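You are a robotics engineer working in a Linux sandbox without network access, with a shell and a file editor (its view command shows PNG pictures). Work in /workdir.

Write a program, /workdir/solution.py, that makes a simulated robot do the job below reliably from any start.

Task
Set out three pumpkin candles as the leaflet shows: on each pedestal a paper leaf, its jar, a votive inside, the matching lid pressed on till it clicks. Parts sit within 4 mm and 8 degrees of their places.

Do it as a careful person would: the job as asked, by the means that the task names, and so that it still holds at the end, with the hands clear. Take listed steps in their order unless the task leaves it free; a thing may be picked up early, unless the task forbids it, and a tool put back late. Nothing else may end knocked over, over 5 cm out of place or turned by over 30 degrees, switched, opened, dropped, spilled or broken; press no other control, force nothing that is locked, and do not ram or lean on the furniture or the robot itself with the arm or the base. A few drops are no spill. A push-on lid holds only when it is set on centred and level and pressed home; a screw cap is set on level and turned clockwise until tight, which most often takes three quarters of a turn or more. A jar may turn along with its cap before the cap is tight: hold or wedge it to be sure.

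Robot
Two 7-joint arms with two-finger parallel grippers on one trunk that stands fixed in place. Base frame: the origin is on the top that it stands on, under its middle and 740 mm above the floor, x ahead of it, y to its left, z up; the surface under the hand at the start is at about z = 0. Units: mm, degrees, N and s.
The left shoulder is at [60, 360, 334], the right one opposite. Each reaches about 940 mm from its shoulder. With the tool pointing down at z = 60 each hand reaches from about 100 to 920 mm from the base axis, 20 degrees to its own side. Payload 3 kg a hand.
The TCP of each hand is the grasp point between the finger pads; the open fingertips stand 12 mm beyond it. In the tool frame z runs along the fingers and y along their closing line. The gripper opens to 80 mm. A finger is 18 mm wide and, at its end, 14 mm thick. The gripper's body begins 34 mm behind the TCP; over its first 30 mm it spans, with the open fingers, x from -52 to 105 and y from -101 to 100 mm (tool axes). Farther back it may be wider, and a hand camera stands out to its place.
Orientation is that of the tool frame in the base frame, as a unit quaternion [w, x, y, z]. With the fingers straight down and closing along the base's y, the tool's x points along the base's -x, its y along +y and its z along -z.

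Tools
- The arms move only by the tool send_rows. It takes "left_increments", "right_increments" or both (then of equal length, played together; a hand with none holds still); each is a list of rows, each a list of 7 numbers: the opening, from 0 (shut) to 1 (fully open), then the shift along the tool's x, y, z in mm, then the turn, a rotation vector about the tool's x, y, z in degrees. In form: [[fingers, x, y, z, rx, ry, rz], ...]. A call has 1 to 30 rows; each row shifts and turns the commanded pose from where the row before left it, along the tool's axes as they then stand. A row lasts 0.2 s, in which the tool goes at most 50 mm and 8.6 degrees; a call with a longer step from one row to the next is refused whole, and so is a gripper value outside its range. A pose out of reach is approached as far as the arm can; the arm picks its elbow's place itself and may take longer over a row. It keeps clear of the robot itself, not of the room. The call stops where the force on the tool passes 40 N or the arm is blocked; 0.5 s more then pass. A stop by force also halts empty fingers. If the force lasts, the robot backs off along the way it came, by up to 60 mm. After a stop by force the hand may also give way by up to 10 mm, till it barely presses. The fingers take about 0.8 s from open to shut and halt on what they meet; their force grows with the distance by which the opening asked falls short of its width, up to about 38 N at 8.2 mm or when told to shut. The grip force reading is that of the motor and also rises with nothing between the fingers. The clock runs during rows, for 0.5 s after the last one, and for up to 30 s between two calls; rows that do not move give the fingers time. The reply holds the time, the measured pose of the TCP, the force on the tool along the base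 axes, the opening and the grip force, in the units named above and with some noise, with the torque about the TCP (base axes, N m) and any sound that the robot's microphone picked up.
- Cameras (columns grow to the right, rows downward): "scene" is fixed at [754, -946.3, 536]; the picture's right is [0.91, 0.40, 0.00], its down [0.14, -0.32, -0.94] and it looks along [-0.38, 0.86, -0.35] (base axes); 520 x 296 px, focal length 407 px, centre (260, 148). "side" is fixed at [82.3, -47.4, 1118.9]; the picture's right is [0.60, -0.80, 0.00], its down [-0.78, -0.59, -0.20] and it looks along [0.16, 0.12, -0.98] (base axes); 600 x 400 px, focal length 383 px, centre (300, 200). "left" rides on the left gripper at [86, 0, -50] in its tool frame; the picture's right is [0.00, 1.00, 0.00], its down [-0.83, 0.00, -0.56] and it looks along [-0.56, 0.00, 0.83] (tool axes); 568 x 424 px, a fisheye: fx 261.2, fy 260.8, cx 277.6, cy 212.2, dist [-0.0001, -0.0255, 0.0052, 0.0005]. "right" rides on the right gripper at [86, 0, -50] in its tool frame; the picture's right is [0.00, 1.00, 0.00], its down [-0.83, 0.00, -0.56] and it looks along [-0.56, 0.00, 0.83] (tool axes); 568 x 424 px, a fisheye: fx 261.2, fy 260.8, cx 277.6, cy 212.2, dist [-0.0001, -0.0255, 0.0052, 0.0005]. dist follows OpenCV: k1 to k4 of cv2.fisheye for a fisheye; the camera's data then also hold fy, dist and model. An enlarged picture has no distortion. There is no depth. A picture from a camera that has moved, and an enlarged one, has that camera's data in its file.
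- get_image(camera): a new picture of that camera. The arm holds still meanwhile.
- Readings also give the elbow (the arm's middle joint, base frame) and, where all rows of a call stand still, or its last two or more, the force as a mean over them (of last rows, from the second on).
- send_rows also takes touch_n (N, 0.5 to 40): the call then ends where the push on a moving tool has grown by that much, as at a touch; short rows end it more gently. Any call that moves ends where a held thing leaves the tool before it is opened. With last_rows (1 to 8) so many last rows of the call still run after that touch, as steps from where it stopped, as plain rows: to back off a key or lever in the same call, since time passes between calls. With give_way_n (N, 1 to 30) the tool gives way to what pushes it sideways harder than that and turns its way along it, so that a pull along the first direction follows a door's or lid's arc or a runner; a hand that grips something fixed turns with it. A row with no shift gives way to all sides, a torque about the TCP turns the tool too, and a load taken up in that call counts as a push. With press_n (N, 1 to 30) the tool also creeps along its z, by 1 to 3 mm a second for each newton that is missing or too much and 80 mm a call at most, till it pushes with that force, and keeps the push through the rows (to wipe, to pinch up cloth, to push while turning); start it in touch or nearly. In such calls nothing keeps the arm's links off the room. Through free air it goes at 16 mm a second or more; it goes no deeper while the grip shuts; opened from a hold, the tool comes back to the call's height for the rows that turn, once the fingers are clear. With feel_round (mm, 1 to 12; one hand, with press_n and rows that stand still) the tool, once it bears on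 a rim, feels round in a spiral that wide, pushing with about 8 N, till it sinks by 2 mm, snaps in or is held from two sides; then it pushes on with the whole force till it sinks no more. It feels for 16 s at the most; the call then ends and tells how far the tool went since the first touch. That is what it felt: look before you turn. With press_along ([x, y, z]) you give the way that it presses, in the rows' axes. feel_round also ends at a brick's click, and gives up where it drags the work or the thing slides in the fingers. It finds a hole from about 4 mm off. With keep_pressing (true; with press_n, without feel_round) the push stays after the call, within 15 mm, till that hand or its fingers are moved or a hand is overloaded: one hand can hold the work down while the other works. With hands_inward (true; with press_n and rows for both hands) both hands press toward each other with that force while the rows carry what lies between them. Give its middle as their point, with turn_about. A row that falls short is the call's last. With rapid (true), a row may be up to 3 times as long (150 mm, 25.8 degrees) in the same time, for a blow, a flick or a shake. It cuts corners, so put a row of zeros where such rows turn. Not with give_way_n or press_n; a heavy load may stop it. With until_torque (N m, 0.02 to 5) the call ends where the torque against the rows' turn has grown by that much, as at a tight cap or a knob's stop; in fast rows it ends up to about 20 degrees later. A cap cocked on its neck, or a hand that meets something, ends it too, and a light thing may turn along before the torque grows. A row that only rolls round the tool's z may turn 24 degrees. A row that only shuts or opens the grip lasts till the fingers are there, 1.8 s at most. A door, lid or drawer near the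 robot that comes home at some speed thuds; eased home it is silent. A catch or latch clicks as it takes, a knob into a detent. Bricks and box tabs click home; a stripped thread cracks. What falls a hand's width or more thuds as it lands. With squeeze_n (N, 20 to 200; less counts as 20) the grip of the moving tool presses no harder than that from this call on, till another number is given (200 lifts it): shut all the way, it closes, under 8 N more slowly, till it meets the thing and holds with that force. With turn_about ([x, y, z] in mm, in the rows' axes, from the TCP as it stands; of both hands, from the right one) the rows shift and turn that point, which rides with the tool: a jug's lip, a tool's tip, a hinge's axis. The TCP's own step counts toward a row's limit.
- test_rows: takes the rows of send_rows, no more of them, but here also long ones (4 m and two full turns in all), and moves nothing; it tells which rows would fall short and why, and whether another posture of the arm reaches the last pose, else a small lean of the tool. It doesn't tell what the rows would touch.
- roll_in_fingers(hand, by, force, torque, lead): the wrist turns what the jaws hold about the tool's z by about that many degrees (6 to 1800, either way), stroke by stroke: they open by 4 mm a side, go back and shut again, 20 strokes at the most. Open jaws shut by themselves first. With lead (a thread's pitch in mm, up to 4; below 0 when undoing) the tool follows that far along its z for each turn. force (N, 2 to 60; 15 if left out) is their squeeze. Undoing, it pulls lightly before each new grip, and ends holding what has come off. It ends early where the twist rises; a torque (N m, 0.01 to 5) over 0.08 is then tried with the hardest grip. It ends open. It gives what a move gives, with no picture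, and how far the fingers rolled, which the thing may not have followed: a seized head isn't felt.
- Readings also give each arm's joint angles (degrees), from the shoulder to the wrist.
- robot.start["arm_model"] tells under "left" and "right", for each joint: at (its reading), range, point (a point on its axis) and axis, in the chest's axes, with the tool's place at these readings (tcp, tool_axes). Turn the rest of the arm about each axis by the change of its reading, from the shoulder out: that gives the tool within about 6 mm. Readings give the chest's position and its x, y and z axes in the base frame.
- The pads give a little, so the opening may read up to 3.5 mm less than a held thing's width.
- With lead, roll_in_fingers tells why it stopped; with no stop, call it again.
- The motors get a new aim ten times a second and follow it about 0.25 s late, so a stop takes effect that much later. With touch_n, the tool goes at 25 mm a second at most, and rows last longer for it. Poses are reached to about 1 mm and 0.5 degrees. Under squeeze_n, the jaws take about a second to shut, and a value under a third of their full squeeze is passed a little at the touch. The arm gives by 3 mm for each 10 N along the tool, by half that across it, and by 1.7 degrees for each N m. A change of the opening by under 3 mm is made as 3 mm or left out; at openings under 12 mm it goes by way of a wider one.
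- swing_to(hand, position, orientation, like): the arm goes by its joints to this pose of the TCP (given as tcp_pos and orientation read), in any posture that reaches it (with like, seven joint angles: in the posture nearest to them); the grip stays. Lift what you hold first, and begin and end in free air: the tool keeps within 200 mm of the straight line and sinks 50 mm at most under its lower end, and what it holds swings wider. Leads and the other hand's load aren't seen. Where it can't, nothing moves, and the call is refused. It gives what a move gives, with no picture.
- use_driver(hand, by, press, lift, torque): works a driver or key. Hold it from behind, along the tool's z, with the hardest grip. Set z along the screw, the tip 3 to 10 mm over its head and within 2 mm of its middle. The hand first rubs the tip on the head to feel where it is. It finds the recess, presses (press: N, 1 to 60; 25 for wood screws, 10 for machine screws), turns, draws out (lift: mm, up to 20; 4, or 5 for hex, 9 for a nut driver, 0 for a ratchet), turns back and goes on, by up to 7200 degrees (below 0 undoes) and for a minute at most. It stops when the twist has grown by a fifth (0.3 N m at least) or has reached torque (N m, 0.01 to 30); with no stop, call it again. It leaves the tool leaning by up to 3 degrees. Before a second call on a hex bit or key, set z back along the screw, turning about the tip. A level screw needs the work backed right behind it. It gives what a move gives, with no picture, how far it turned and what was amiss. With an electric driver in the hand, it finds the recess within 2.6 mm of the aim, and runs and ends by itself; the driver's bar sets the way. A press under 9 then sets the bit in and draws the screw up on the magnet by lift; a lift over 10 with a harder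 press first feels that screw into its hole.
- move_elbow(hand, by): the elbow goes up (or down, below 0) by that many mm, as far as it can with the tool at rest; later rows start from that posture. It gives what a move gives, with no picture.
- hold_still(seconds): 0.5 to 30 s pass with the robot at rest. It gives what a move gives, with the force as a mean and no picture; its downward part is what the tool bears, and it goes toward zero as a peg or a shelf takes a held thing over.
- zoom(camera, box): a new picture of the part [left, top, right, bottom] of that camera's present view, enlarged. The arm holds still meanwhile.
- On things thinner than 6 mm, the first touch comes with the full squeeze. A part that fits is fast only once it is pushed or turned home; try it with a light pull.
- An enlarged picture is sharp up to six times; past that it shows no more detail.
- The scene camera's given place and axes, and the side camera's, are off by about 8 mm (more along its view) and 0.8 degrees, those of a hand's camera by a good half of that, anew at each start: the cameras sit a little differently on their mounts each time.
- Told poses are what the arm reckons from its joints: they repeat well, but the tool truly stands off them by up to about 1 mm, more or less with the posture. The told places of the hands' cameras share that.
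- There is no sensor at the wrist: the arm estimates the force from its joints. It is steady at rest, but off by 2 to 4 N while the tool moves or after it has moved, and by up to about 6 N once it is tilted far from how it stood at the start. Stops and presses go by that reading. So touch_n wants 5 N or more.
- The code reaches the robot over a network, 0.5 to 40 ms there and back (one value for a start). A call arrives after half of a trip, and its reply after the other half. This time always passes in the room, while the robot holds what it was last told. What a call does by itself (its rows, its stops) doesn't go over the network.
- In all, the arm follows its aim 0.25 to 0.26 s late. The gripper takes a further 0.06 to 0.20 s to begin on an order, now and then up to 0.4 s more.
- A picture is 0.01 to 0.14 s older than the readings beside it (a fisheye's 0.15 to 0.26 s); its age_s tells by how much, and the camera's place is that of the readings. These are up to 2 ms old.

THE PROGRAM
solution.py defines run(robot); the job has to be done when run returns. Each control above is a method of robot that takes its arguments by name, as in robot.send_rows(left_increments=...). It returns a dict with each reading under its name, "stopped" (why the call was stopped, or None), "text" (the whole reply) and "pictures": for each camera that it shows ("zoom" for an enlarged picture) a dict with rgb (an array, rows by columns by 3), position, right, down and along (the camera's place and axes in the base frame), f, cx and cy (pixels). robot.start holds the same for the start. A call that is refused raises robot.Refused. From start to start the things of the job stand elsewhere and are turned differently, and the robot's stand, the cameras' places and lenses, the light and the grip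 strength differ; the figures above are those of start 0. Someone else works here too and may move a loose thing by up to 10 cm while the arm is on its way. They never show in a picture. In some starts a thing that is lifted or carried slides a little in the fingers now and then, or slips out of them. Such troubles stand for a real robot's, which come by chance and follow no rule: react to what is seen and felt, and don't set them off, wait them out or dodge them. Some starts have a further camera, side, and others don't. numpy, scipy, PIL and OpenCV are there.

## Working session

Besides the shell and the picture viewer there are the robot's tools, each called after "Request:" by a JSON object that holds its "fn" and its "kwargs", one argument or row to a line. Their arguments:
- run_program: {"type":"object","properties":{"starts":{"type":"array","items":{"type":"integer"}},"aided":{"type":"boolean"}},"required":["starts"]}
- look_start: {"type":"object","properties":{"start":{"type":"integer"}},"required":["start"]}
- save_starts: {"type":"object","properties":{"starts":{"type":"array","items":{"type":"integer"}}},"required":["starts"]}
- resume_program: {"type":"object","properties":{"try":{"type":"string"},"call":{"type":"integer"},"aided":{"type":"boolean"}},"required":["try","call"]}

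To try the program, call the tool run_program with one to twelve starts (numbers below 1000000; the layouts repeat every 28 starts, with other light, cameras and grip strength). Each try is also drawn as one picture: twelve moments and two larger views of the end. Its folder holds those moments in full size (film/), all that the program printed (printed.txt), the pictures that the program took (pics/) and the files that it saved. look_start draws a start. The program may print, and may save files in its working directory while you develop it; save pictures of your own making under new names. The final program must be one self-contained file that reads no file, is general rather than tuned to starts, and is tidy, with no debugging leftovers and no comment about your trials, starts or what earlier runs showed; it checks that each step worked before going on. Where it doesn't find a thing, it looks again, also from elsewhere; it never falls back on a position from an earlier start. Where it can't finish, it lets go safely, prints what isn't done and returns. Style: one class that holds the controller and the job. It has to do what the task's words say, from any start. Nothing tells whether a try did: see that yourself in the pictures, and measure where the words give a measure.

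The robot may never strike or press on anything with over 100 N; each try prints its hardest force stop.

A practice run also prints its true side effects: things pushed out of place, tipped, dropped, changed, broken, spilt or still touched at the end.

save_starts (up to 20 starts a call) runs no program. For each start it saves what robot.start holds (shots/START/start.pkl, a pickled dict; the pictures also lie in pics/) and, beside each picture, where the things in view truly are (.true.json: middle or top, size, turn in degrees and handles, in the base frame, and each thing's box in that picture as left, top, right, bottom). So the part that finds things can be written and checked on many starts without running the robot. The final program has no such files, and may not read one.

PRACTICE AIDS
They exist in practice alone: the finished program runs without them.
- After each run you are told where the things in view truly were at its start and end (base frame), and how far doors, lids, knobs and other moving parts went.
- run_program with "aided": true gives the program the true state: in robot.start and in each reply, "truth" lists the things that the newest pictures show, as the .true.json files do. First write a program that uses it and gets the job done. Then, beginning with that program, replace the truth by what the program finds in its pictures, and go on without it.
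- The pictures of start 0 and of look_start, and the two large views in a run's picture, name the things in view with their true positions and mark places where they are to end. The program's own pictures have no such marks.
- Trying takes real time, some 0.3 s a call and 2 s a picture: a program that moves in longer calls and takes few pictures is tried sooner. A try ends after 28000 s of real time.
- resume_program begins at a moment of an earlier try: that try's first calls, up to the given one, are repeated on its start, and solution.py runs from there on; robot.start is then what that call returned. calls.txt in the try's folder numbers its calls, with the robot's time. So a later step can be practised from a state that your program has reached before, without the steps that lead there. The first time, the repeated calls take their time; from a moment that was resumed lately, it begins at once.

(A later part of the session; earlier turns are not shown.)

```bash
cd /workdir; ls; wc -l src/*; cat src/a_head.py src/b_vision.py
```

```text
__pycache__
base.py
cal0.npy
cal20.npy
conv.py
dev_tail.py
ed.py
kin.py
leaves.pkl
lib.py
lids.pkl
m_col.py
m_col2.py
m_env.py
m_eye.py
m_goal.py
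m_goal2.py
m_leaf.py
m_leaf2.py
m_pad.py
m_pad2.py
m_parts.py
m_riser.py
mk.py
mont.py
pics
pk.py
rp.py
runs
sc.py
shapes0.py
shots
solution.py
src
start0
sv.py
t_bias.py
t_dbg.py
t_down.py
t_fix.py
t_ik.py
t_lid.py
t_lid2.py
t_lid3.py
t_lie.py
t_pl.py
t_plan.py
t_post.py
t_probe.py
t_q.py
t_shape.py
t_top.py
t_track.py
t_vis.py
t_why.py
tp.sh
tr.py
v
vis.py
  147 src/a_head.py
  296 src/b_vision.py
  109 src/c_things.py
  233 src/d_arm.py
  716 src/e_job.py
 1501 total
"""Sets out three pumpkin candles on the riser, as the leaflet shows.

Units are mm, degrees and N.  A pose is a 4 x 4 matrix in the base frame.
"""
from types import SimpleNamespace as Record

import cv2
import numpy as np
from numpy.linalg import inv
from scipy.ndimage import gaussian_filter1d
from scipy.sparse.csgraph import dijkstra
from scipy.spatial.distance import cdist
from scipy.spatial.transform import Rotation


# ---------------------------------------------------------------- geometry

X, Y, Z = 0, 1, 2


def shift(x=0.0, y=0.0, z=0.0):
    """The shift, or stack of shifts."""
    offset = np.stack(np.broadcast_arrays(x, y, z), -1)
    pose = np.zeros(offset.shape[:-1] + (4, 4)) + np.eye(4)
    pose[..., :3, 3] = offset
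    return pose


def spin(axis, degrees):
    """The turn, or stack of turns, about one axis."""
    angle = np.radians(degrees)
    i, j = (axis + 1) % 3, (axis + 2) % 3
    pose = np.zeros(np.shape(angle) + (4, 4)) + np.eye(4)
    pose[..., i, i] = pose[..., j, j] = np.cos(angle)
    pose[..., j, i], pose[..., i, j] = np.sin(angle), -np.sin(angle)
    return pose


def apply(pose, points):
    return np.asarray(points, float) @ pose[..., :3, :3].swapaxes(-1, -2) + pose[..., None, :3, 3]


def nudged(pose, step):
    """The pose shifted by step[:3] and turned about its origin by the rotation vector step[3:]."""
    moved = pose.copy()
    moved[:3, 3] += step[:3]
    moved[:3, :3] = Rotation.from_rotvec(step[3:], degrees=True).as_matrix() @ pose[:3, :3]
    return moved


def step_between(start, end):
    """The step that nudges one pose onto another."""
    turn = Rotation.from_matrix(end[..., :3, :3] @ start[..., :3, :3].swapaxes(-1, -2))
    return np.concatenate([end[..., :3, 3] - start[..., :3, 3], turn.as_rotvec(degrees=True)], -1)


def size(vector):
    return np.linalg.norm(vector, axis=-1)


def unit(vector):
    return vector / np.maximum(size(vector), 1e-9)[..., None]


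def heading(pose):
    return np.degrees(np.arctan2(pose[1, 0], pose[0, 0]))


def tilt(pose):
    return np.degrees(np.arccos(np.clip(pose[2, 2], -1, 1)))


def nearest(poses, pose):
    """Of some poses, the one that is turned least from this."""
    return poses[size(step_between(poses, pose)[:, 3:]).argmin()]


def lattice(*axes):
    return np.stack(np.meshgrid(*axes, indexing='ij'), -1).reshape(-1, len(axes)).astype(float)


def ring(radius, z, x=0.0, count=48):
    angle = np.linspace(0, 2 * np.pi, count, endpoint=False)
    return np.column_stack([x + radius * np.cos(angle), radius * np.sin(angle), np.full(count, z)])


def drum(radius, low, high, x=0.0):
    return np.vstack([ring(radius, low, x), ring(radius, high, x)])


def lobed(radius, z, dent):
    """A ring of ten lobes, from crease to crease; the first lobe points along x."""
    angle = np.radians(np.arange(-18, 342, 6))
    swell = radius * (1 - dent * (1 - np.abs(np.cos(5 * angle))))
    return np.column_stack([swell * np.cos(angle), swell * np.sin(angle), np.full(60, z)])


def pumpkin(profile, dent):
    """The ten convex wedges of a pumpkin with this (radius, height) profile."""
    wedge = [lobed(radius, z, dent)[:7] for radius, z in profile] + [[(0, 0, z) for _, z in profile]]
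    return list(apply(spin(Z, np.arange(0, 360, 36)), np.vstack(wedge)))


def tube(path):
    """The convex pieces of a stalk along (x, z, radius) stations."""
    path = np.array(path, float)
    lean = np.degrees(np.arctan2(np.gradient(path[:, 0]), np.gradient(path[:, 1])))
    rings = [apply(shift(x, 0, z) @ spin(Y, a), ring(r, 0, count=12)) for (x, z, r), a in zip(path, lean)]
    return [np.vstack(pair) for pair in zip(rings, rings[1:])]


def block(xs, ys, zs, frame=np.eye(4)):
    """A solid is a box in a frame of its own, its upright edges rounded out by a radius."""
    low, high = np.array([xs, ys, zs], float).T
    return Record(frame=frame @ shift(*(low + high) / 2), half=(high - low) / 2, radius=0.0)


def column(x, y, radius, low, high, frame=np.eye(4)):
    return Record(frame=frame @ shift(x, y, (low + high) / 2), half=np.array([0, 0, (high - low) / 2]),
                  radius=radius)


def placed(solids, pose):
    return [Record(frame=pose @ s.frame, half=s.half, radius=s.radius) for s in solids]


def bulk(solid):
    """Points whose hull is the solid."""
    box = lattice(*[np.unique(np.linspace(-h, h, 7)) for h in solid.half])
    return apply(solid.frame, (box[:, None] + np.unique(ring(solid.radius, 0, count=16), axis=0)).reshape(-1, 3))


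def distance(solid, points):
    """Signed distance of points from a solid."""
    def outside(a, b):
        return np.sqrt(np.maximum(a, 0) ** 2 + np.maximum(b, 0) ** 2) + np.minimum(np.maximum(a, b), 0)

    local = solid.frame[:3, :3].T @ (points.reshape(-1, 3) - solid.frame[:3, 3]).T
    x, y, z = (np.abs(local) - solid.half[:, None]).astype(np.float32)
    return outside(outside(x, y) - solid.radius, z).reshape(points.shape[:-1])


def beads(start, end, radius, count):
    """A row of balls, each (x, y, z, radius)."""
    return np.column_stack([np.linspace(start, end, count), np.full(count, radius)])


# ---------------------------------------------------------------- vision

# Colours as (log red/green, log green/blue), less those of the table top.
PALETTE = [('wood', 0.0, 0.0), ('wood', 0.05, 0.08), ('pale', -0.11, -0.14), ('pale', -0.16, -0.28),
           ('blue', -0.42, -0.48), ('green', -0.25, 0.39), ('red', 0.62, -0.12),
           ('orange', 0.26, 0.34), ('orange', 0.48, 0.45), ('orange', 0.33, 0.08)]
CONTRAST = np.array([2.5, 2.0, 1.0], np.float32)    # what two chromas and brightness count at an edge
CHANCE = 0.35                                       # the share of a wrong outline that meets some edge
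STANDING, LOOSE = (10, 10, 0.3, 0.3, 0.3, 20), (20, 20, 6, 10, 10, 20)    # how far a fit may take a thing
TOP = lattice(range(-60, 840, 4), range(-900, 1000, 4), [0]).reshape(225, -1, 3)    # a grid on the table


def make_view(picture, mount=np.eye(4), table=None):
    """A picture with its camera, which sits off its told place by the mount."""
    told = shift(*picture['position'])
    axes = np.column_stack([picture['right'], picture['down'], picture['along']])
    told[:3, :3] = Rotation.from_matrix(axes).as_matrix()
    red, green, blue = cv2.split(np.log(picture['rgb'].astype(np.float32) + 8))
    return Record(told=told, pose=told @ mount, table=table, shape=red.shape,
                  f=np.array([picture['f'], picture.get('fy', picture['f'])]),
                  centre=np.array([picture['cx'], picture['cy']]) - 0.5,
                  dist=picture['dist'] if picture.get('model') == 'fisheye' else None,
                  pixels=np.dstack([red - green, green - blue, (red + green + blue) / 3]),
                  open=np.ones(red.shape, np.float32))


def project(camera, points):
    seen = (np.asarray(points, float) - camera.pose[:3, 3]) @ camera.pose[:3, :3]
    if camera.dist is None:
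        return camera.centre + camera.f * seen[..., :2] / np.maximum(seen[..., 2:], 1)
    angle = np.arctan2(size(seen[..., :2]), seen[..., 2])[..., None]
    bent = angle * np.polyval([*camera.dist[::-1], 1], np.minimum(angle, 1.3) ** 2)
    return camera.centre + camera.f * unit(seen[..., :2]) * bent


def sample(camera, image, points):
    """What the image holds where a 2-d array of points shows; zero outside it."""
    return cv2.remap(image, project(camera, points).astype(np.float32), None, cv2.INTER_LINEAR)


def blurred(image, pixels):
    return cv2.GaussianBlur(image.astype(np.float32), (0, 0), pixels)


def grown(mask, pixels):
    return cv2.dilate(mask, cv2.getStructuringElement(cv2.MORPH_ELLIPSE, (2 * pixels + 1,) * 2))


def aimed(view, target, radius, scale):
    """A virtual camera at the view's place that looks at a target with scale mm to the pixel."""
    ray = target - view.pose[:3, 3]
    down = unit(np.cross(ray, view.pose[:3, 0]))
    pose = view.pose.copy()
    pose[:3, :3] = np.column_stack([np.cross(down, unit(ray)), down, unit(ray)])
    half = int(radius / scale)
    return Record(pose=pose, f=size(ray) / scale, centre=half, dist=None, shape=(2 * half + 1,) * 2,
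                  depth=size(ray), scale=scale)


def screen(camera):
    """The points, at its target's depth, that the pixels of a virtual camera show."""
    rows, columns = camera.shape
    flat = (lattice(range(rows), range(columns))[:, ::-1] - camera.centre) / camera.f
    return apply(camera.pose, np.column_stack([flat, np.ones(len(flat))]) * camera.depth).reshape(rows, columns, 3)


def polygon(camera, piece, pose):
    """The corners of a piece's outline as (x, y, z, column, row), clockwise in the picture.
    A flat piece is taken as it is listed, any other as convex."""
    points = apply(pose, piece)
    pixels = np.clip(project(camera, points), -2e4, 2e4).astype(np.float32)
    order = cv2.convexHull(pixels, returnPoints=False)[:, 0] if np.ptp(piece[:, 2]) else np.arange(len(piece))
    if cv2.contourArea(pixels[order], oriented=True) < 0:
        order = order[::-1]
    return np.hstack([points, pixels])[order]


def filled(camera, polygons):
    mask = np.zeros(camera.shape, np.uint8)
    for corner_list in polygons:
        cv2.fillPoly(mask, [np.round(corner_list[:, 3:] * 16).astype(np.int32)], 1, shift=4)
    return mask


def hide(view, pieces, pose, degrees):
    """Marks what these pieces cover, and a margin of so many degrees, as not to be used."""
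    ahead = [piece[unit(apply(inv(view.pose) @ pose, piece))[:, 2] > 0.15] for piece in pieces]
    mask = filled(view, [polygon(view, piece, pose) for piece in ahead if len(piece) > 2])
    view.open[grown(mask, int(np.radians(degrees) * view.f[0]) + 1) > 0] = 0


def contour(camera, kind, pose, gap):
    """Points along the visible edges of a thing, about gap pixels apart, with outward normals."""
    from_above = (camera.pose[:3, 3] - pose[:3, 3]) @ pose[:3, 2] > kind.middle[2]
    cover, found = np.zeros(camera.shape, np.uint8), []
    for layer in kind.layers if from_above else kind.layers[::-1]:
        outlines = [polygon(camera, piece, pose) for piece in layer]
        starts = np.vstack(outlines)
        sides = np.vstack([np.roll(outline, -1, 0) for outline in outlines]) - starts
        ends = np.cumsum(size(sides[:, 3:]))
        along = np.arange(gap / 2, ends[-1], gap)
        side = np.searchsorted(ends, along)
        spots = starts[side] + sides[side] * (1 - (ends[side] - along) / size(sides[side, 3:]))[:, None]
        normals = unit(sides[side, 3:])[:, ::-1] * [1, -1]
        mask = filled(camera, outlines)
        u, v = np.clip(np.round(spots[:, 3:] + 1.7 * normals), 0, camera.shape[0] - 1).astype(int).T
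        free = (mask[v, u] == 0) & (grown(cover, 2)[v, u] == 0)
        stress = kind.stress if layer is kind.layers[0] else 1
        marks = np.tile([gap * camera.scale * stress, layer is kind.layers[-1]], (len(spots), 1))
        found.append(np.hstack([spots, normals, marks])[free])
        cover |= mask
    found = np.vstack(found)
    return Record(points=found[:, :3], pixels=found[:, 3:5], normals=found[:, 5:7],
                  lengths=found[:, 7], outer=found[:, 8], cover=cover)


def table_colour(view):
    """The chroma of the table top, from a view over it."""
    chroma = sample(view, blurred(view.pixels, 1), TOP[40:165, 140:350])[..., :2].reshape(-1, 2)
    warm = np.median(chroma[chroma.sum(1) >= np.median(chroma.sum(1))], 0)
    return np.median(chroma[size(chroma - warm) < 0.1], 0)


def colour_map(view, colour):
    """How much each pixel of a view has the colour, from 0 to 1.  The wood's own colour is
    followed across the picture, as the light's sheen pales it."""
    chroma = cv2.resize(view.pixels[..., :2], None, fx=0.5, fy=0.5, interpolation=cv2.INTER_AREA) - view.table
    coarse, sheen, width = chroma[::4, ::4], 0, view.f[0] / 60
    for _ in range(5):
        wood = size(coarse - sheen) < 0.07
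        sheen = blurred(coarse * wood[..., None], width) / (blurred(wood, width)[..., None] + 0.02)
    plain = chroma - cv2.resize(sheen, chroma.shape[1::-1])
    misses = [size((plain if name == 'wood' else chroma) - tone) for name, *tone in PALETTE]
    wanted = np.array([name == colour for name, *_ in PALETTE], np.float32)
    return cv2.resize(wanted[np.argmin(misses, 0)], view.shape[::-1])


def blobs(view, colour, region):
    """Where patches of a colour and of a part's size lie in a region of the table, the clearest first."""
    grid = TOP + [0, 0, 20]
    patch = sample(view, colour_map(view, colour) * view.open, grid)
    peak = blurred(patch, 3 if colour == 'pale' else 6) - 1.6 * blurred(patch, 16)
    found = (peak >= grown(peak, 9)) & (peak > 0.1) & region
    return grid[found][np.argsort(-peak[found])]


def locate(views, kind, poses):
    """Of many poses, that at which a large pale thing covers most pale and is most fringed by wood."""
    score = np.zeros(len(poses))
    for view in views:
        pale = blurred((colour_map(view, 'pale') - 0.5) * view.open, 2)
        for first in range(0, len(poses), 20000):
            batch = slice(first, first + 20000)
            score[batch] += sample(view, pale, apply(poses[batch], kind.inside)).mean(1)
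            score[batch] -= sample(view, pale, apply(poses[batch], kind.fringe)).mean(1)
    return poses[score.argmax()]


def match(view, hue, kind, guesses, slack):
    """Slides each guessed pose level across the picture by up to slack mm, to where its edges
    and its colour agree best.  Returns the poses, the best first."""
    middle = apply(guesses, [kind.middle])[:, 0].mean(0)
    camera = aimed(view, middle, kind.reach * 1.4 + slack, kind.grain)
    stamp = aimed(view, middle, kind.reach * 1.4, kind.grain)
    points = screen(camera)
    blur = max(0.6, 0.5 * size(project(view, points[camera.centre, camera.centre + 1]) - project(view, middle)))
    usable = sample(view, view.open, points) > 0.99
    tint = ((sample(view, blurred(hue, blur), points) - 0.4) * usable).astype(np.float32)
    pixels = sample(view, blurred(view.pixels, blur), points) * CONTRAST
    across, down = (cv2.Sobel(pixels, -1, *order, scale=1 / 8) for order in ((1, 0), (0, 1)))
    inner = grown((~usable).astype(np.uint8), 2) == 0
    edges = []
    for angle in np.arange(8) * np.pi / 8:
        strength = size(across * np.cos(angle) + down * np.sin(angle))
        squarely = (strength ** 2 / ((across ** 2 + down ** 2).sum(-1) + 1e-9)) ** 4
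        edges.append(blurred(inner * (squarely * strength / (strength + 0.04) - 0.15), 0.8))
    span = camera.shape[0] - stamp.shape[0] + 1
    scores, poses = [], []
    for guess in guesses:
        line = contour(stamp, kind, guess, 3)
        stencil = (2.0 * line.cover - grown(line.cover, 4)) * kind.trust * kind.grain ** 2 * 4 / kind.reach
        score = cv2.matchTemplate(tint, stencil.astype(np.float32), cv2.TM_CCORR)
        sectors = np.round(np.arctan2(line.normals[:, 1], line.normals[:, 0]) * 8 / np.pi).astype(int) % 8
        spots = np.clip(np.round(line.pixels), 0, stamp.shape[0] - 1).astype(int)
        for (u, v), sector, length in zip(spots, sectors, line.lengths):
            score += length * edges[sector][v:v + span, u:u + span]
        row, col = np.unravel_index(score.argmax(), score.shape)
        ray = points[row + stamp.centre, col + stamp.centre] - view.pose[:3, 3]
        slide = view.pose[:3, 3] + ray * (middle[2] - view.pose[2, 3]) / ray[2] - middle
        scores.append(score[row, col])
        poses.append(shift(*slide) @ guess)
    return np.array(poses)[np.argsort(scores)[::-1]]


def edge_offsets(view, hue, kind, pose, reach):
    """Searches the picture for the edges of a thing, up to reach mm to either side of where the
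    pose puts them."""
    camera = aimed(view, apply(pose, [kind.middle])[0], kind.reach * 1.8, kind.reach / 100)
    line = contour(camera, kind, pose, 4)
    rays = unit(line.points - view.pose[:3, 3])
    tangents = unit(np.cross(rays, line.normals @ camera.pose[:3, :2].T))
    normals = np.cross(tangents, rays)
    pixel = 1 / np.median(size(project(view, line.points + normals) - project(view, line.points)))
    blur = max(1.1 * pixel, reach / 12)
    steps = np.linspace(-1, 1, 61) * (reach + 2 * blur)
    spacing = steps[1] - steps[0]
    across = line.points[:, None] + steps[:, None] * normals[:, None]
    profile = sum(sample(view, view.pixels, across + side * blur * tangents[:, None]) for side in (-1.5, 0, 1.5)) / 3
    slope = size(gaussian_filter1d(profile * CONTRAST, blur / spacing, axis=1, order=1)) * blur / spacing
    fade = -gaussian_filter1d(sample(view, hue, across), 7, axis=1, order=1, mode='nearest') * 7 / 0.4
    usable = sample(view, view.open, across) > 0.99
    usable = gaussian_filter1d(usable.astype(float), blur / spacing, axis=1) > 0.995
    peaks = (slope >= np.roll(slope, 1, 1)) & (slope >= np.roll(slope, -1, 1)) & usable & (np.abs(steps) <= reach)
    merit = peaks * np.sqrt(slope) * np.exp(-0.5 * (steps / reach) ** 2)
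    merit *= 1 + 2 * kind.trust * line.outer[:, None] * np.clip(fade, 0, 1)
    rows, best = np.arange(len(merit)), np.clip(merit.argmax(1), 1, len(steps) - 2)
    before, top, after = (slope[rows, best + k] for k in (-1, 0, 1))
    between = np.clip(0.5 * (before - after) / np.minimum(before - 2 * top + after, -1e-9), -1, 1)
    return Record(points=line.points, normals=normals, offsets=steps[best] + spacing * between, pixel=pixel,
                  lengths=line.lengths * usable[:, len(steps) // 2], whole=line.lengths.sum(),
                  sure=np.minimum(top / 0.03, 1) ** 2 * (merit.max(1) > 0))


def fit(views, hues, kind, pose, spread, reaches, frame=np.eye(4), mount_spread=(0,) * 6):
    """Fits a thing's pose, and the camera's mount if that is given room, to the edges in the views.
    spread tells how far the pose may stray along and about the axes of frame.  Also tells which
    share of the edges was shown, the quality (the share of those that agree) and the evidence
    (the length of edge that agrees beyond chance)."""
    room = np.maximum(np.concatenate([spread, mount_spread]), 1e-4)
    axes, strayed, mount = frame[:3, :3], np.zeros(12), inv(views[0].told) @ views[0].pose
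    for reach in reaches:
        found, slopes = [], []
        for view, hue in zip(views, hues):
            if any(mount_spread):
                view = Record(**{**vars(view), 'pose': view.told @ mount})
            edges = edge_offsets(view, hue, kind, pose, reach)
            lever = np.radians(np.cross(edges.points - pose[:3, 3], edges.normals))
            swing = np.radians(np.cross(edges.points - view.pose[:3, 3], edges.normals))
            eye = view.pose[:3, :3]
            slopes.append(np.hstack([edges.normals @ axes, lever @ axes, -edges.normals @ eye, -swing @ eye]))
            found.append(np.column_stack([edges.offsets, edges.lengths, edges.lengths / edges.whole, edges.sure,
                                          np.full(len(lever), 0.25 + edges.pixel)]))
        slope = np.vstack(slopes)
        offsets, lengths, weights, sure, noise = np.vstack(found).T
        step = np.zeros(12)
        for share in (0.6, 0.4, 0.25, 0.2):
            scale = np.maximum(share * reach, noise)
            pull = 40 * weights * sure / (scale ** 2 * (1 + ((offsets - slope @ step) / scale) ** 2) ** 2)
            step = np.linalg.solve(slope.T * pull @ slope + np.diag(room ** -2),
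                                   slope.T @ (pull * offsets) - strayed / room ** 2)
        strayed += step
        pose = nudged(pose, np.concatenate([axes @ step[:3], axes @ step[3:6]]))
        mount = mount @ nudged(np.eye(4), step[6:])
    agree = sure * np.exp(-((offsets - slope @ step) / noise) ** 2)
    return Record(kind=kind, pose=pose, mount=mount, shown=weights.sum() / len(views),
                  quality=agree @ weights / (weights.sum() + 1e-3), evidence=(agree - CHANCE) @ lengths)


def stem_side(view, pose):
    """A lid's outline is the same at ten turns: the one at which its stem covers most of what
    is not coloured like its dome, and the stem's cap most gold."""
    camera = aimed(view, apply(pose, [LID.middle])[0], LID.reach * 1.2, 0.4)
    pixels, usable = (sample(view, image, screen(camera)) for image in (view.pixels, view.open))
    stem, dome = LID.layers

    def mask(pieces, turn):
        return usable * filled(camera, [polygon(camera, piece, turn) for piece in pieces])

    cover = mask(dome, pose) > 0
    if not cover.any():
        return pose
    unlike = (pixels - np.median(pixels[cover], 0)) * CONTRAST
    glint = blurred(unlike[..., 2] > 0.3, 1.5) > 0.1
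    odd = (np.minimum(size(unlike), 1.0) - 0.45) * cover * ~glint
    gold = np.clip(1.5 - size((pixels[..., :2] - view.table - (0.13, 0.38)) / (0.16, 0.28)), 0, 1) - 0.3
    return max(pose @ JAR.turns, key=lambda turn: (odd * mask(stem, turn) + gold * mask(stem[-1:], turn)).sum())


def recognise(view, kind, colour, guesses, slack, level=False):
    """The best fit of a thing that lies within slack mm of one of the guessed poses.  A leaf is
    held to the guess's height and slope only if it is known to be level."""
    def refine(pose):
        standing = level or (kind.name != 'leaf' and tilt(pose) < 5)
        return fit([view], [hue], kind, pose, STANDING if standing else LOOSE, kind.reaches)

    hue = colour_map(view, colour)
    best = max(map(refine, match(view, hue, kind, guesses, slack)[:4]), key=lambda found: found.evidence)
    return refine(stem_side(view, best.pose)) if kind is LID else best


def table_edge(view):
    """The y at which the table ends on the left."""
    wood = sample(view, colour_map(view, 'wood'), TOP[55:180]).mean(0)
    return TOP[0, np.argmax(np.cumsum(wood - 0.3)), 1]
```

```bash
cd /workdir; cat src/c_things.py src/d_arm.py
```

```text
# ---------------------------------------------------------------- the things
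#
# A kind of thing has, in its own frame (z up, the origin under its middle):
#   layers    pieces whose outlines show in a picture, the topmost first
#   stress    what the first layer's edges count, and trust: what its colour counts
#   middle, reach, grain    a ball about it, and the size of the detail that tells it
#   reaches   how far each round of a fit looks for its edges
#   proof     the quality of fit that shows it to be there
#   solids    what the arm must keep off, and balls: the same while it is carried
#   rests     the ways it may lie on the table, about its middle
#   turns     the turns about z that leave it the same
#   hold      the ways to grip it

DOWN = spin(Y, 180)    # the tool with its fingers down and closing along y
LEANS = (0, 15, -15, 30, -24, 45, -33, 58, -45, 74, 90)
BY_THE_FOOT = [(lean, 3) for lean in (90, 100, -90, -95, -100, -105)]    # for what lies on its side


def hold(x, tip, width, squeeze, leans, more=(), askew=0.0, behind=0.0):
    """Grips with the fingertips tip mm above the thing's foot, from all sides and at these leans,
    which raise the camera when above zero; more lists further pairs of lean and tip.  askew is the
    cost of closing along x instead of y, behind that of having the camera on the side of -x."""
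    stances = np.array([(lean, tip) for lean in leans] + list(more))
    stance, yaw = lattice(range(len(stances)), range(0, 360, 18)).T
    lean, tip = stances[stance.astype(int)].T
    angle = np.radians(lean)
    grips = shift(x, 0, tip + 12 * np.abs(np.cos(angle)) + 9 * np.abs(np.sin(angle))) @ spin(Z, yaw) @ spin(Y, lean) @ DOWN
    cost = (lean / 30) ** 2 + 0.3 * (lean < 0) + askew * np.sin(np.radians(yaw)) ** 2 + behind * (np.abs(yaw - 180) > 90)
    return Record(grips=grips, stance=stance, yaw=yaw, cost=cost, width=width, squeeze=squeeze,
                  opening=min(80, width + 28))


FINGERTIPS = np.vstack([hold(x, 1, 0, 0, LEANS[:4]).grips for x in (0, 20, 40)])    # on a leaf's blade


def all_round(pose, step, span=360):
    return spin(Z, np.arange(0, span, step)) @ pose


def leaf(half_outline):
    half = np.reshape(half_outline, (-1, 2))
    outline = np.vstack([half, half[-2:0:-1] * [1, -1]]).astype(np.float32)
    blade = np.column_stack([outline, np.full(len(outline), 0.5)])
    root = half[-1, 0]
    stalk = tube([(root + x, z, 2) for x, z in ((0, 2), (-4, 4), (-6.5, 9), (-8, 17), (-8.6, 26))])
    return Record(name='leaf', layers=[stalk, [blade]], stress=2.0, trust=2.0, middle=(0, 0, 0), reach=75, grain=2.5,
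                  reaches=(12, 10, 8, 6, 4, 3, 2, 1.5, 1), proof=0.57,
                  solids=[column(-12, 0, 50, -1, 2), column(18, 0, 50, -1, 2), column(root - 6, 0, 8, 0, 29)],
                  balls=lattice((-50, -25, 0, 25, 50), (-35, 0, 35), [0], [16]),
                  rests=all_round(shift(z=8), 12), turns=all_round(np.eye(4), 360),
                  hold=hold(root - 8.2, 10, 3.5, 20, LEANS[:8], askew=10.0, behind=0.5))


MAPLE = leaf([61.3, 0, 35.4, 11.1, 34.7, 19.4, 6.4, 12.6, 16.7, 27.9, 11.6, 34.2, 16.8, 54.2, -7.3, 40.4, -16.4, 43,
              -27.5, 23.6, -34.9, 31.1, -56.5, 37.4, -48, 19.1, -49.5, 0])
OAK = leaf([68.3, 0, 67.6, 4.4, 64, 9.6, 60.6, 11, 51, 12.3, 46.3, 15.9, 46.4, 18.8, 51.2, 27.5, 50.9, 30.8, 46, 34.2,
            41.6, 34.2, 38, 32.3, 31.1, 25.6, 27.1, 25.3, 22.4, 29.3, 22.1, 32.2, 24, 43, 22.5, 46.6, 19.8, 47.9,
            14.5, 47.9, 9.5, 45.8, 6.3, 41.1, 3.5, 32.8, 0, 28.9, -5.9, 28.2, -7.8, 30.5, -9.3, 41.3, -11.6, 42.9,
            -14.6, 43, -20, 40.8, -23.2, 37.9, -27, 25.3, -29.3, 20.9, -32.6, 18.4, -34.4, 19.3, -36.7, 24.2,
            -41.5, 27, -46.4, 24.8, -49.3, 20.7, -52, 12.1, -58.7, 4.2, -59.3, 0])
BIRCH = leaf([67, 0, 66, 2, 61, 3.5, 51.5, 10.5, 41, 16.8, 31.5, 25.5, 19, 35.2, 4.6, 43.6, -3, 45.6, -11.5, 47.5,
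              -21, 46.6, -28.4, 44.9, -35.3, 41.6, -42.4, 35.5, -49.3, 25.6, -53, 17.5, -54.6, 10, -54.3, 0])
JAR = Record(name='jar', stress=1.0, trust=0.5, middle=(0, 0, 24), reach=36, grain=1.0,
             layers=[[ring(20.6, 47.4)], [lobed(27, 47.4, 0.09)],
                     pumpkin([(21.2, 0.3), (23.7, 3), (27, 8), (29.1, 16), (29.7, 26), (29.3, 36), (27.5, 43),
                              (27, 47.4)], 0.09)],
             reaches=(4, 3, 2, 1.5, 1), proof=0.4,
             solids=[column(0, 0, 32, 0, 48)], balls=np.array([(0, 0, 24, 35.0)]),
             rests=np.vstack([all_round(np.eye(4), 9, 36),
                              all_round(shift(-24, 0, 27) @ spin(Y, 87) @ spin(Z, 18), 10)]),
             turns=all_round(np.eye(4), 36), hold=hold(0, 20, 57.5, 20, LEANS, BY_THE_FOOT))
VOTIVE = Record(name='votive', stress=2.5, trust=0.5, middle=(0, 0, 15), reach=24, grain=0.8,
                layers=[[drum(1, 30, 38)], [np.vstack([ring(17.3, 30), ring(18.25, 29)])],
                        [np.vstack([drum(18.25, 1, 29), ring(17.3, 0)])]],
                reaches=(4, 3, 2, 1.5, 1), proof=0.4,
                solids=[column(0, 0, 21, 0, 38)], balls=np.array([(0, 0, 18, 21.0)]),
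                rests=np.vstack([all_round(np.eye(4), 360), all_round(shift(-15, 0, 18.3) @ spin(Y, 90), 10)]),
                turns=all_round(np.eye(4), 18), hold=hold(0, 19.5, 36, 20, LEANS, BY_THE_FOOT[::2]))
LID = Record(name='lid', stress=2.5, trust=0.5, middle=(0, 0, 20), reach=32, grain=0.9,
             layers=[tube([(0, 22, 6.3), (0, 31.5, 4.85), (2.1, 40.7, 4.9), (5.9, 45.6, 4.8)]),
                     pumpkin([(25.7, 7.1), (26.4, 8.5), (25.5, 13.8), (23.7, 16.7), (19.9, 20), (13.6, 22.2)], 0.07)
                     + [drum(19, 0, 7)]],
             reaches=(4, 3, 2, 1.5, 1), proof=0.4,
             solids=[column(0, 0, 29, 0, 22), column(2, 0, 11, 22, 51)], balls=np.array([(0, 0, 18, 29.0)]),
             rests=all_round(np.eye(4), 12), turns=all_round(np.eye(4), 360),
             hold=hold(0, 24.5, 8.6, 200, LEANS, askew=15.0))

# The leaflet's plan, by pedestal: its place along the riser and its height, the leaf with its
# colour, its turn and how far its middle lies beyond the pedestal's, and the jar's colour.
PLAN = [Record(x=-135, top=40, leaf=MAPLE, leaf_colour='red', turn=-105, beyond=3.0, colour='pale'),
        Record(x=135, top=56, leaf=BIRCH, leaf_colour='green', turn=-70, beyond=3.7, colour='orange'),
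        Record(x=0, top=75, leaf=OAK, leaf_colour='orange', turn=-80, beyond=1.7, colour='blue')]

# The two large things are found by points that lie inside them and in a fringe about them.
RISER = Record(name='riser', stress=1.0, trust=0.5, middle=(0, 0, 30), reach=200, grain=3.0,
               layers=[[drum(42, p.top - 8, p.top, p.x) for p in PLAN], [lattice((-185, 185), (-55, 55), (0, 18))]],
               solids=[block((-188, 188), (-58, 58), (0, 19))] + [column(p.x, 0, 44, 0, p.top) for p in PLAN],
               inside=lattice(np.linspace(-165, 165, 7), (-38, 0, 38), [20]),
               fringe=np.vstack([lattice(np.linspace(-165, 165, 7), (-78, 78), [10]),
                                 lattice((-212, 212), (-35, -12, 12, 35), [10])]))
SHEET = shift(y=-96.5) @ spin(X, -33)
LEAFLET = Record(name='leaflet', stress=1.0, trust=2.0, middle=(0, -10, 130), reach=260,
                 layers=[[apply(SHEET, lattice((-210, 210), [0], (0, 313)))]],
                 solids=[block((-224, 224), (-15, 170), (-10, 326), SHEET)],
                 inside=apply(SHEET, lattice(np.linspace(-190, 190, 7), [0], (18, 70, 130))),
                 fringe=np.vstack([lattice(np.linspace(-190, 190, 7), [-118], [0]),
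                                   apply(SHEET, lattice((-235, 235), [0], (15, 50, 90)))]))


# ---------------------------------------------------------------- the arms

LINKS = [(0, 0, 0), (0, 0, 0), (0, 0, 0), (82.5, 0, 316), (-82.5, 0, 384), (0, 0, 0), (-88, 0, 207)]
LOWEST = np.array([-157, -92, -157, 14, -157, -26, -202])    # joint angles that are used
HIGHEST = np.array([157, 92, 157, 169, 157, 135, 112])
AT_EASE = np.array([0, 0, 0, 130, 0, 50, -45])
LEEWAY = np.array([130, 90, 90, 90, 80, 90, 140])
PARKED = np.array([0, -35, 0, 100, 0, 115, 0.0])
SURVEYING = np.array([4, -14, 3, 104, 4, 114, 7.0])

# Balls (x, y, z, radius) that cover the arm, by the joint whose frame carries them.
UPPER_ARM = {1: np.vstack([beads((0, -70, 0), (0, 70, 0), 62, 3), beads((0, 0, 70), (0, 0, 230), 62, 3)])}
FOREARM = {3: np.vstack([beads((0, -52, 0), (0, 52, 0), 62, 2), beads((-50, 0, 30), (-82, 0, 160), 64, 3)]),
           4: np.vstack([beads((0, 50, -160), (0, 92, -50), 42, 3), [(0, 75, 0, 56)]]),
           5: beads((0, -5, 0), (-88, 0, 0), 56, 3)}
PALM = np.vstack([lattice((-13, 13), np.linspace(-84, 84, 8), [-51], [18.5]), beads((0, -70, -75), (0, 70, -75), 33, 5),
                  [(-36, 0, -60, 20), (-36, 0, -82, 20), (87, 0, -52, 24), (55, 0, -75, 22)],
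                  beads((0, 0, -230), (0, 0, -125), 48, 3), np.column_stack([ring(55, -120, count=4), [32] * 4])])
SHYNESS = np.repeat([10, 5, -14, 0], [21, 2, 2, 13])    # how much more each ball of the hand shuns the arms' bases

# What does not move: the table, the post of the robot's head, and each arm's base below its shoulder.
TABLE = block((-2000, 2000), (-2000, 2000), (-500, 0))
POLE = shift(0, 0, 110) @ spin(Y, -16)
POST = [column(0, 0, 51, 0, 86), block((-112, 71), (-31, 31), (84, 113)), column(0, 0, 25, 0, 620, POLE)]
BASE = [column(0, 0, 73, -334, -290), column(0, 0, 69, -290, -240), column(0, 0, 64, -240, 0),
        block((-160, 2), (-96, 96), (-334, -320)), block((-160, 0), (-70, 70), (-334, -240))]
SKIRT = 95    # how near to a base's axis a leaf can lie


def hand_balls(opening):
    fingers = [(0, side * (opening / 2 + out), z, radius)
               for side in (-1, 1) for out, z, radius in ((6, 3, 9), (7, -8, 10), (14, -22, 15))]
    return np.vstack([PALM, fingers])


def hand_pieces(opening):
    """Convex pieces of the hand that its own camera sees."""
    inner = opening / 2
    finger = [lattice((-9, 9), (inner, inner + 14), (-10, 12)), lattice((-11, 11), (inner, inner + 28), (-36, -10))]
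    body = [lattice((-50, 31), (y, y + 17), (-50, -34)) for y in range(-102, 102, 17)]
    return finger + [piece * [1, -1, 1] for piece in finger] + body


def joint_frames(arm, joints):
    """The frames of the seven joints, of which the last is the tool's."""
    frames = [arm.shoulder]
    for j, link in enumerate(LINKS):
        turn = spin(Y, joints[..., j]) if j % 2 else spin(Z, arm.sign * joints[..., j])
        frames.append(frames[-1] @ shift(*link) @ turn)
    return np.stack(frames[1:], -3)


def tool_pose(arm, joints):
    return joint_frames(arm, joints)[..., -1, :, :]


def carried(pose, balls):
    centres = apply(pose, balls[:, :3])
    return np.concatenate([centres, np.broadcast_to(balls[:, 3:], centres.shape[:-1] + (1,))], -1)


def link_balls(frames, links):
    return np.concatenate([carried(frames[..., j, :, :], balls) for j, balls in links.items()], -2)


def gaps(balls, solids):
    """How far each set of balls stays from each solid."""
    low, high = (extreme(balls[..., :3].reshape(-1, 3), 0) for extreme in (np.min, np.max))
    found = np.full(balls.shape[:-2] + (len(solids),), 100.0)
    for k, solid in enumerate(solids):
        extent = np.abs(solid.frame[:3, :3]) @ solid.half + solid.radius + 95
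        if np.all(solid.frame[:3, 3] + extent > low) and np.all(solid.frame[:3, 3] - extent < high):
            found[..., k] = (distance(solid, balls[..., :3]) - balls[..., 3]).min(-1)
    return found


def own_gaps(arm, frames, hand):
    """How far the hand's balls stay from where the robot stops short of itself: about the upper
    arm and about the two bases."""
    upper = link_balls(frames, UPPER_ARM)[..., None, :, :]
    from_arm = (size(hand[..., None, :3] - upper[..., :3]) - hand[..., None, 3] - upper[..., 3] - 20).min((-1, -2))
    x, y, z, radius = np.moveaxis(hand[..., :len(SHYNESS), :], -1, 0)
    from_base = np.hypot(x - arm.shoulder[0, 3], np.abs(y) - abs(arm.shoulder[1, 3])) - radius - SHYNESS
    return np.stack([from_arm, 3 * (from_base - np.interp(z, (0, 140), (110, 86))).min(-1)], -1)


def crowding(gap):
    """The cost of passing things closely; endless where one is touched."""
    return np.where(gap.min(-1) < 0, np.inf, 3 * (np.maximum(1 - gap / 18, 0) ** 2).sum(-1))


def strain(joints):
    """The cost of a posture; endless beyond the joints' limits."""
    margin = np.minimum(joints - LOWEST, HIGHEST - joints)
    cost = (((joints - AT_EASE) / LEEWAY) ** 2 + np.maximum(1 - margin / 15, 0) ** 2).sum(-1)
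    return np.where(margin.min(-1) >= 0, cost, np.inf)


def postures(arm, poses, count=6):
    """For each tool pose, the easiest few of its unlike postures.  The last joint is tried
    through its range; the others follow from it."""
    roll = np.arange(-201.0, 111.0, 2.0)
    flange = (inv(arm.shoulder) @ poses)[:, None] @ spin(Z, -arm.sign * roll) @ inv(shift(*LINKS[6]))
    wrist = flange[..., :3, 3]
    upper, fore = size(LINKS[3]), size(LINKS[4])
    straight = np.arctan2(LINKS[3][0], LINKS[3][2]) - np.arctan2(LINKS[4][0], LINKS[4][2])
    with np.errstate(invalid='ignore', divide='ignore'):
        elbow = np.degrees(straight + np.arccos((size(wrist) ** 2 - upper ** 2 - fore ** 2) / (2 * upper * fore)))
        in_forearm = spin(Y, -elbow)[..., :3, :3] @ LINKS[3] + LINKS[4]
        x, y, z = np.einsum('...ji,...j->i...', flange[..., :3, :3], wrist)
        bend = -np.arctan2(x, z) + np.multiply.outer([1, -1], np.arccos(in_forearm[..., 2] / np.hypot(x, z)))
        twist = np.arctan2(-y / in_forearm[..., 0], (x * np.cos(bend) + z * np.sin(bend)) / in_forearm[..., 0])
    bend, twist = (np.degrees(bend) + 90) % 360 - 90, np.degrees(twist)
    turn = flange @ spin(Y, -bend) @ spin(Z, -twist) @ spin(Y, -elbow)
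    side = np.array([1, -1])[:, None, None, None]
    pan = np.degrees(np.arctan2(side * turn[..., 1, 2], side * turn[..., 0, 2]))
    lean = side * np.degrees(np.arccos(np.clip(turn[..., 2, 2], -1, 1)))
    swivel = np.degrees(np.arctan2(side * turn[..., 2, 1], -side * turn[..., 2, 0]))
    joints = np.stack(np.broadcast_arrays(arm.sign * pan, lean, arm.sign * swivel, elbow, arm.sign * twist, bend, roll), -1)
    groups = joints.reshape(2, 2, len(poses), 26, 6, 7).transpose(2, 1, 3, 0, 4, 5).reshape(len(poses), 52, 12, 7)
    leaders = np.take_along_axis(groups, strain(groups).argmin(-1)[..., None, None], 2)[:, :, 0]
    return np.take_along_axis(leaders, strain(leaders).argsort(1)[:, :count, None], 1)


def follow(arm, joints, ways):
    """The postures that the arm passes through as its tool goes along each way of poses, and
    whether it does so smoothly."""
    passed, smooth = [], np.ones(len(joints), bool)
    signs, scale = np.where(np.arange(7) % 2, 1, arm.sign), np.array([1, 1, 1, 5, 5, 5])
    for poses in ways.swapaxes(0, 1):
        before = joints
        for attempt in range(4):
            frames = joint_frames(arm, joints)
            error = step_between(frames[:, -1], poses) * scale
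            if attempt == 0:
                length = size(error)
            axes = np.stack([frames[:, j, :3, Y if j % 2 else Z] for j in range(7)], 1) * signs[:, None]
            levers = np.radians(np.cross(axes, frames[:, -1:, :3, 3] - frames[:, :, :3, 3]))
            slope = np.concatenate([levers, axes], -1) * scale
            push = np.linalg.solve(slope.swapaxes(1, 2) @ slope + 0.01 * np.eye(6), error[..., None])
            joints = joints + np.clip((slope @ push)[..., 0], -20, 20)
        smooth &= (size(error) < 0.5) & (np.abs(joints - before).max(1) < 1 + 0.6 * length)
        passed.append(joints)
    return np.stack(passed, 1), smooth


def assess(arm, ways, opening, solids, load=None):
    """What it costs to go along each way of tool poses, and from which posture.  load gives the
    balls of what is carried along each way; they may stay as near to things as they are at its
    end."""
    cost, begin = np.full(len(ways), np.inf), np.zeros((len(ways), 7))
    hand = carried(ways, hand_balls(opening))
    gap = gaps(hand, solids).min(1)
    if load is not None:
        passing = gaps(load, solids)
        gap = np.minimum(gap, passing[:, :3].min(1) + np.maximum(8 - passing[:, -1], 0))
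    live = np.flatnonzero(np.isfinite(crowding(gap)))
    if not len(live):
        return cost, begin
    starts = postures(arm, ways[live, 0])
    rows, columns = np.nonzero(np.isfinite(strain(starts)))
    if not len(rows):
        return cost, begin
    passed, smooth = follow(arm, starts[rows, columns], ways[live[rows]])
    frames = joint_frames(arm, passed[:, ::2])
    forearm = gaps(link_balls(frames, FOREARM), solids).min(1) - 5
    gap = np.hstack([np.minimum(gap[live[rows]], forearm), own_gaps(arm, frames, hand[live[rows], ::2]).min(1)])
    costs = np.full(starts.shape[:2], np.inf)
    costs[rows, columns] = np.where(smooth, crowding(gap) + strain(passed).max(1), np.inf)
    cost[live], begin[live] = costs.min(1), np.nan_to_num(starts[np.arange(len(live)), costs.argmin(1)])
    return cost, begin


def approach(contact):
    """The way to each tool pose of contact: from where the hand hovers along its fingers, then down."""
    raised = shift(z=30) @ contact
    return np.stack([raised @ shift(z=-60), raised @ shift(z=-30), raised, shift(z=15) @ contact, contact], -3)


def lookouts(target, distance, leans):
    """Tool poses, from all sides, at which the hand's camera sees a target from this distance."""
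    lean, yaw = lattice(leans, range(0, 360, 30)).T
    return shift(*target) @ spin(Z, yaw) @ spin(Y, lean) @ DOWN @ shift(0.56 * distance - 86, 0, 50 - 0.83 * distance)


def route(arm, start, goal, balls, solids, random):
    """Postures between which the joints can go straight while the tool's balls and the arm keep
    clear.  The clearance asked for grows with the distance from both ends."""
    def clearance(joints):
        frames = joint_frames(arm, joints)
        hand = carried(frames[:, -1], balls)
        gap = np.minimum(gaps(hand, solids), gaps(link_balls(frames, FOREARM), solids))
        return np.hstack([gap, own_gaps(arm, frames, hand)]), frames[:, -1, :3, 3]

    end_gaps, end_places = clearance(np.array([start, goal]))

    def clear(joints):
        gap, places = clearance(joints)
        ramps = end_gaps[:, None] - 2 + 0.12 * cdist(end_places, places)[..., None]
        return (gap >= np.minimum(ramps.min(0), room)).all(1)

    nodes, blocked, passable = np.array([start, goal]), set(), set()
    for extra, room in ((0, 25), (12, 25), (40, 25), (80, 15), (80, 8), (160, 4)):
        blocked = blocked if room == 25 else set()
        lifts = random.uniform((-40, -100, 0), (200, 100, 260), (extra + 6, 3))
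        lifts[:6] = lattice([0], [0], (50, 50, 120, 120, 220, 220))
        ends = nodes[np.arange(len(lifts)) % 2]
        ways = shift(*(lifts[:, None] * np.linspace(0.25, 1, 4)[:, None]).transpose(2, 0, 1)) @ tool_pose(arm, ends)[:, None]
        blend = random.dirichlet([1, 1, 0.7], 2 * extra) @ [start, goal, PARKED]
        fresh = np.vstack([follow(arm, ends, ways)[0][:, -1], blend + random.normal(0, 15, blend.shape)])
        nodes = np.vstack([nodes, fresh[np.isfinite(strain(fresh)) & clear(fresh)]])
        lengths = cdist(nodes, nodes, w=[1, 1, 0.6, 1, 0.3, 0.3, 0.1]) + 15
        for _ in range(250):
            for a, b in blocked:
                lengths[a, b] = lengths[b, a] = np.inf
            parents = dijkstra(lengths, indices=1, return_predecessors=True)[1]
            if parents[0] < 0:
                break
            path = [0]
            while path[-1] != 1:
                path.append(parents[path[-1]])
            for a, b in zip(path, path[1:]):
                if (a, b) not in passable:
                    steps = int(np.abs(nodes[a] - nodes[b]).max() / 1.5) + 2
                    if not clear(np.linspace(nodes[a], nodes[b], steps)).all():
                        blocked.add((a, b))
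                        break
                    passable.add((a, b))
            else:
                return nodes[path]
    raise RuntimeError('no clear route')
```

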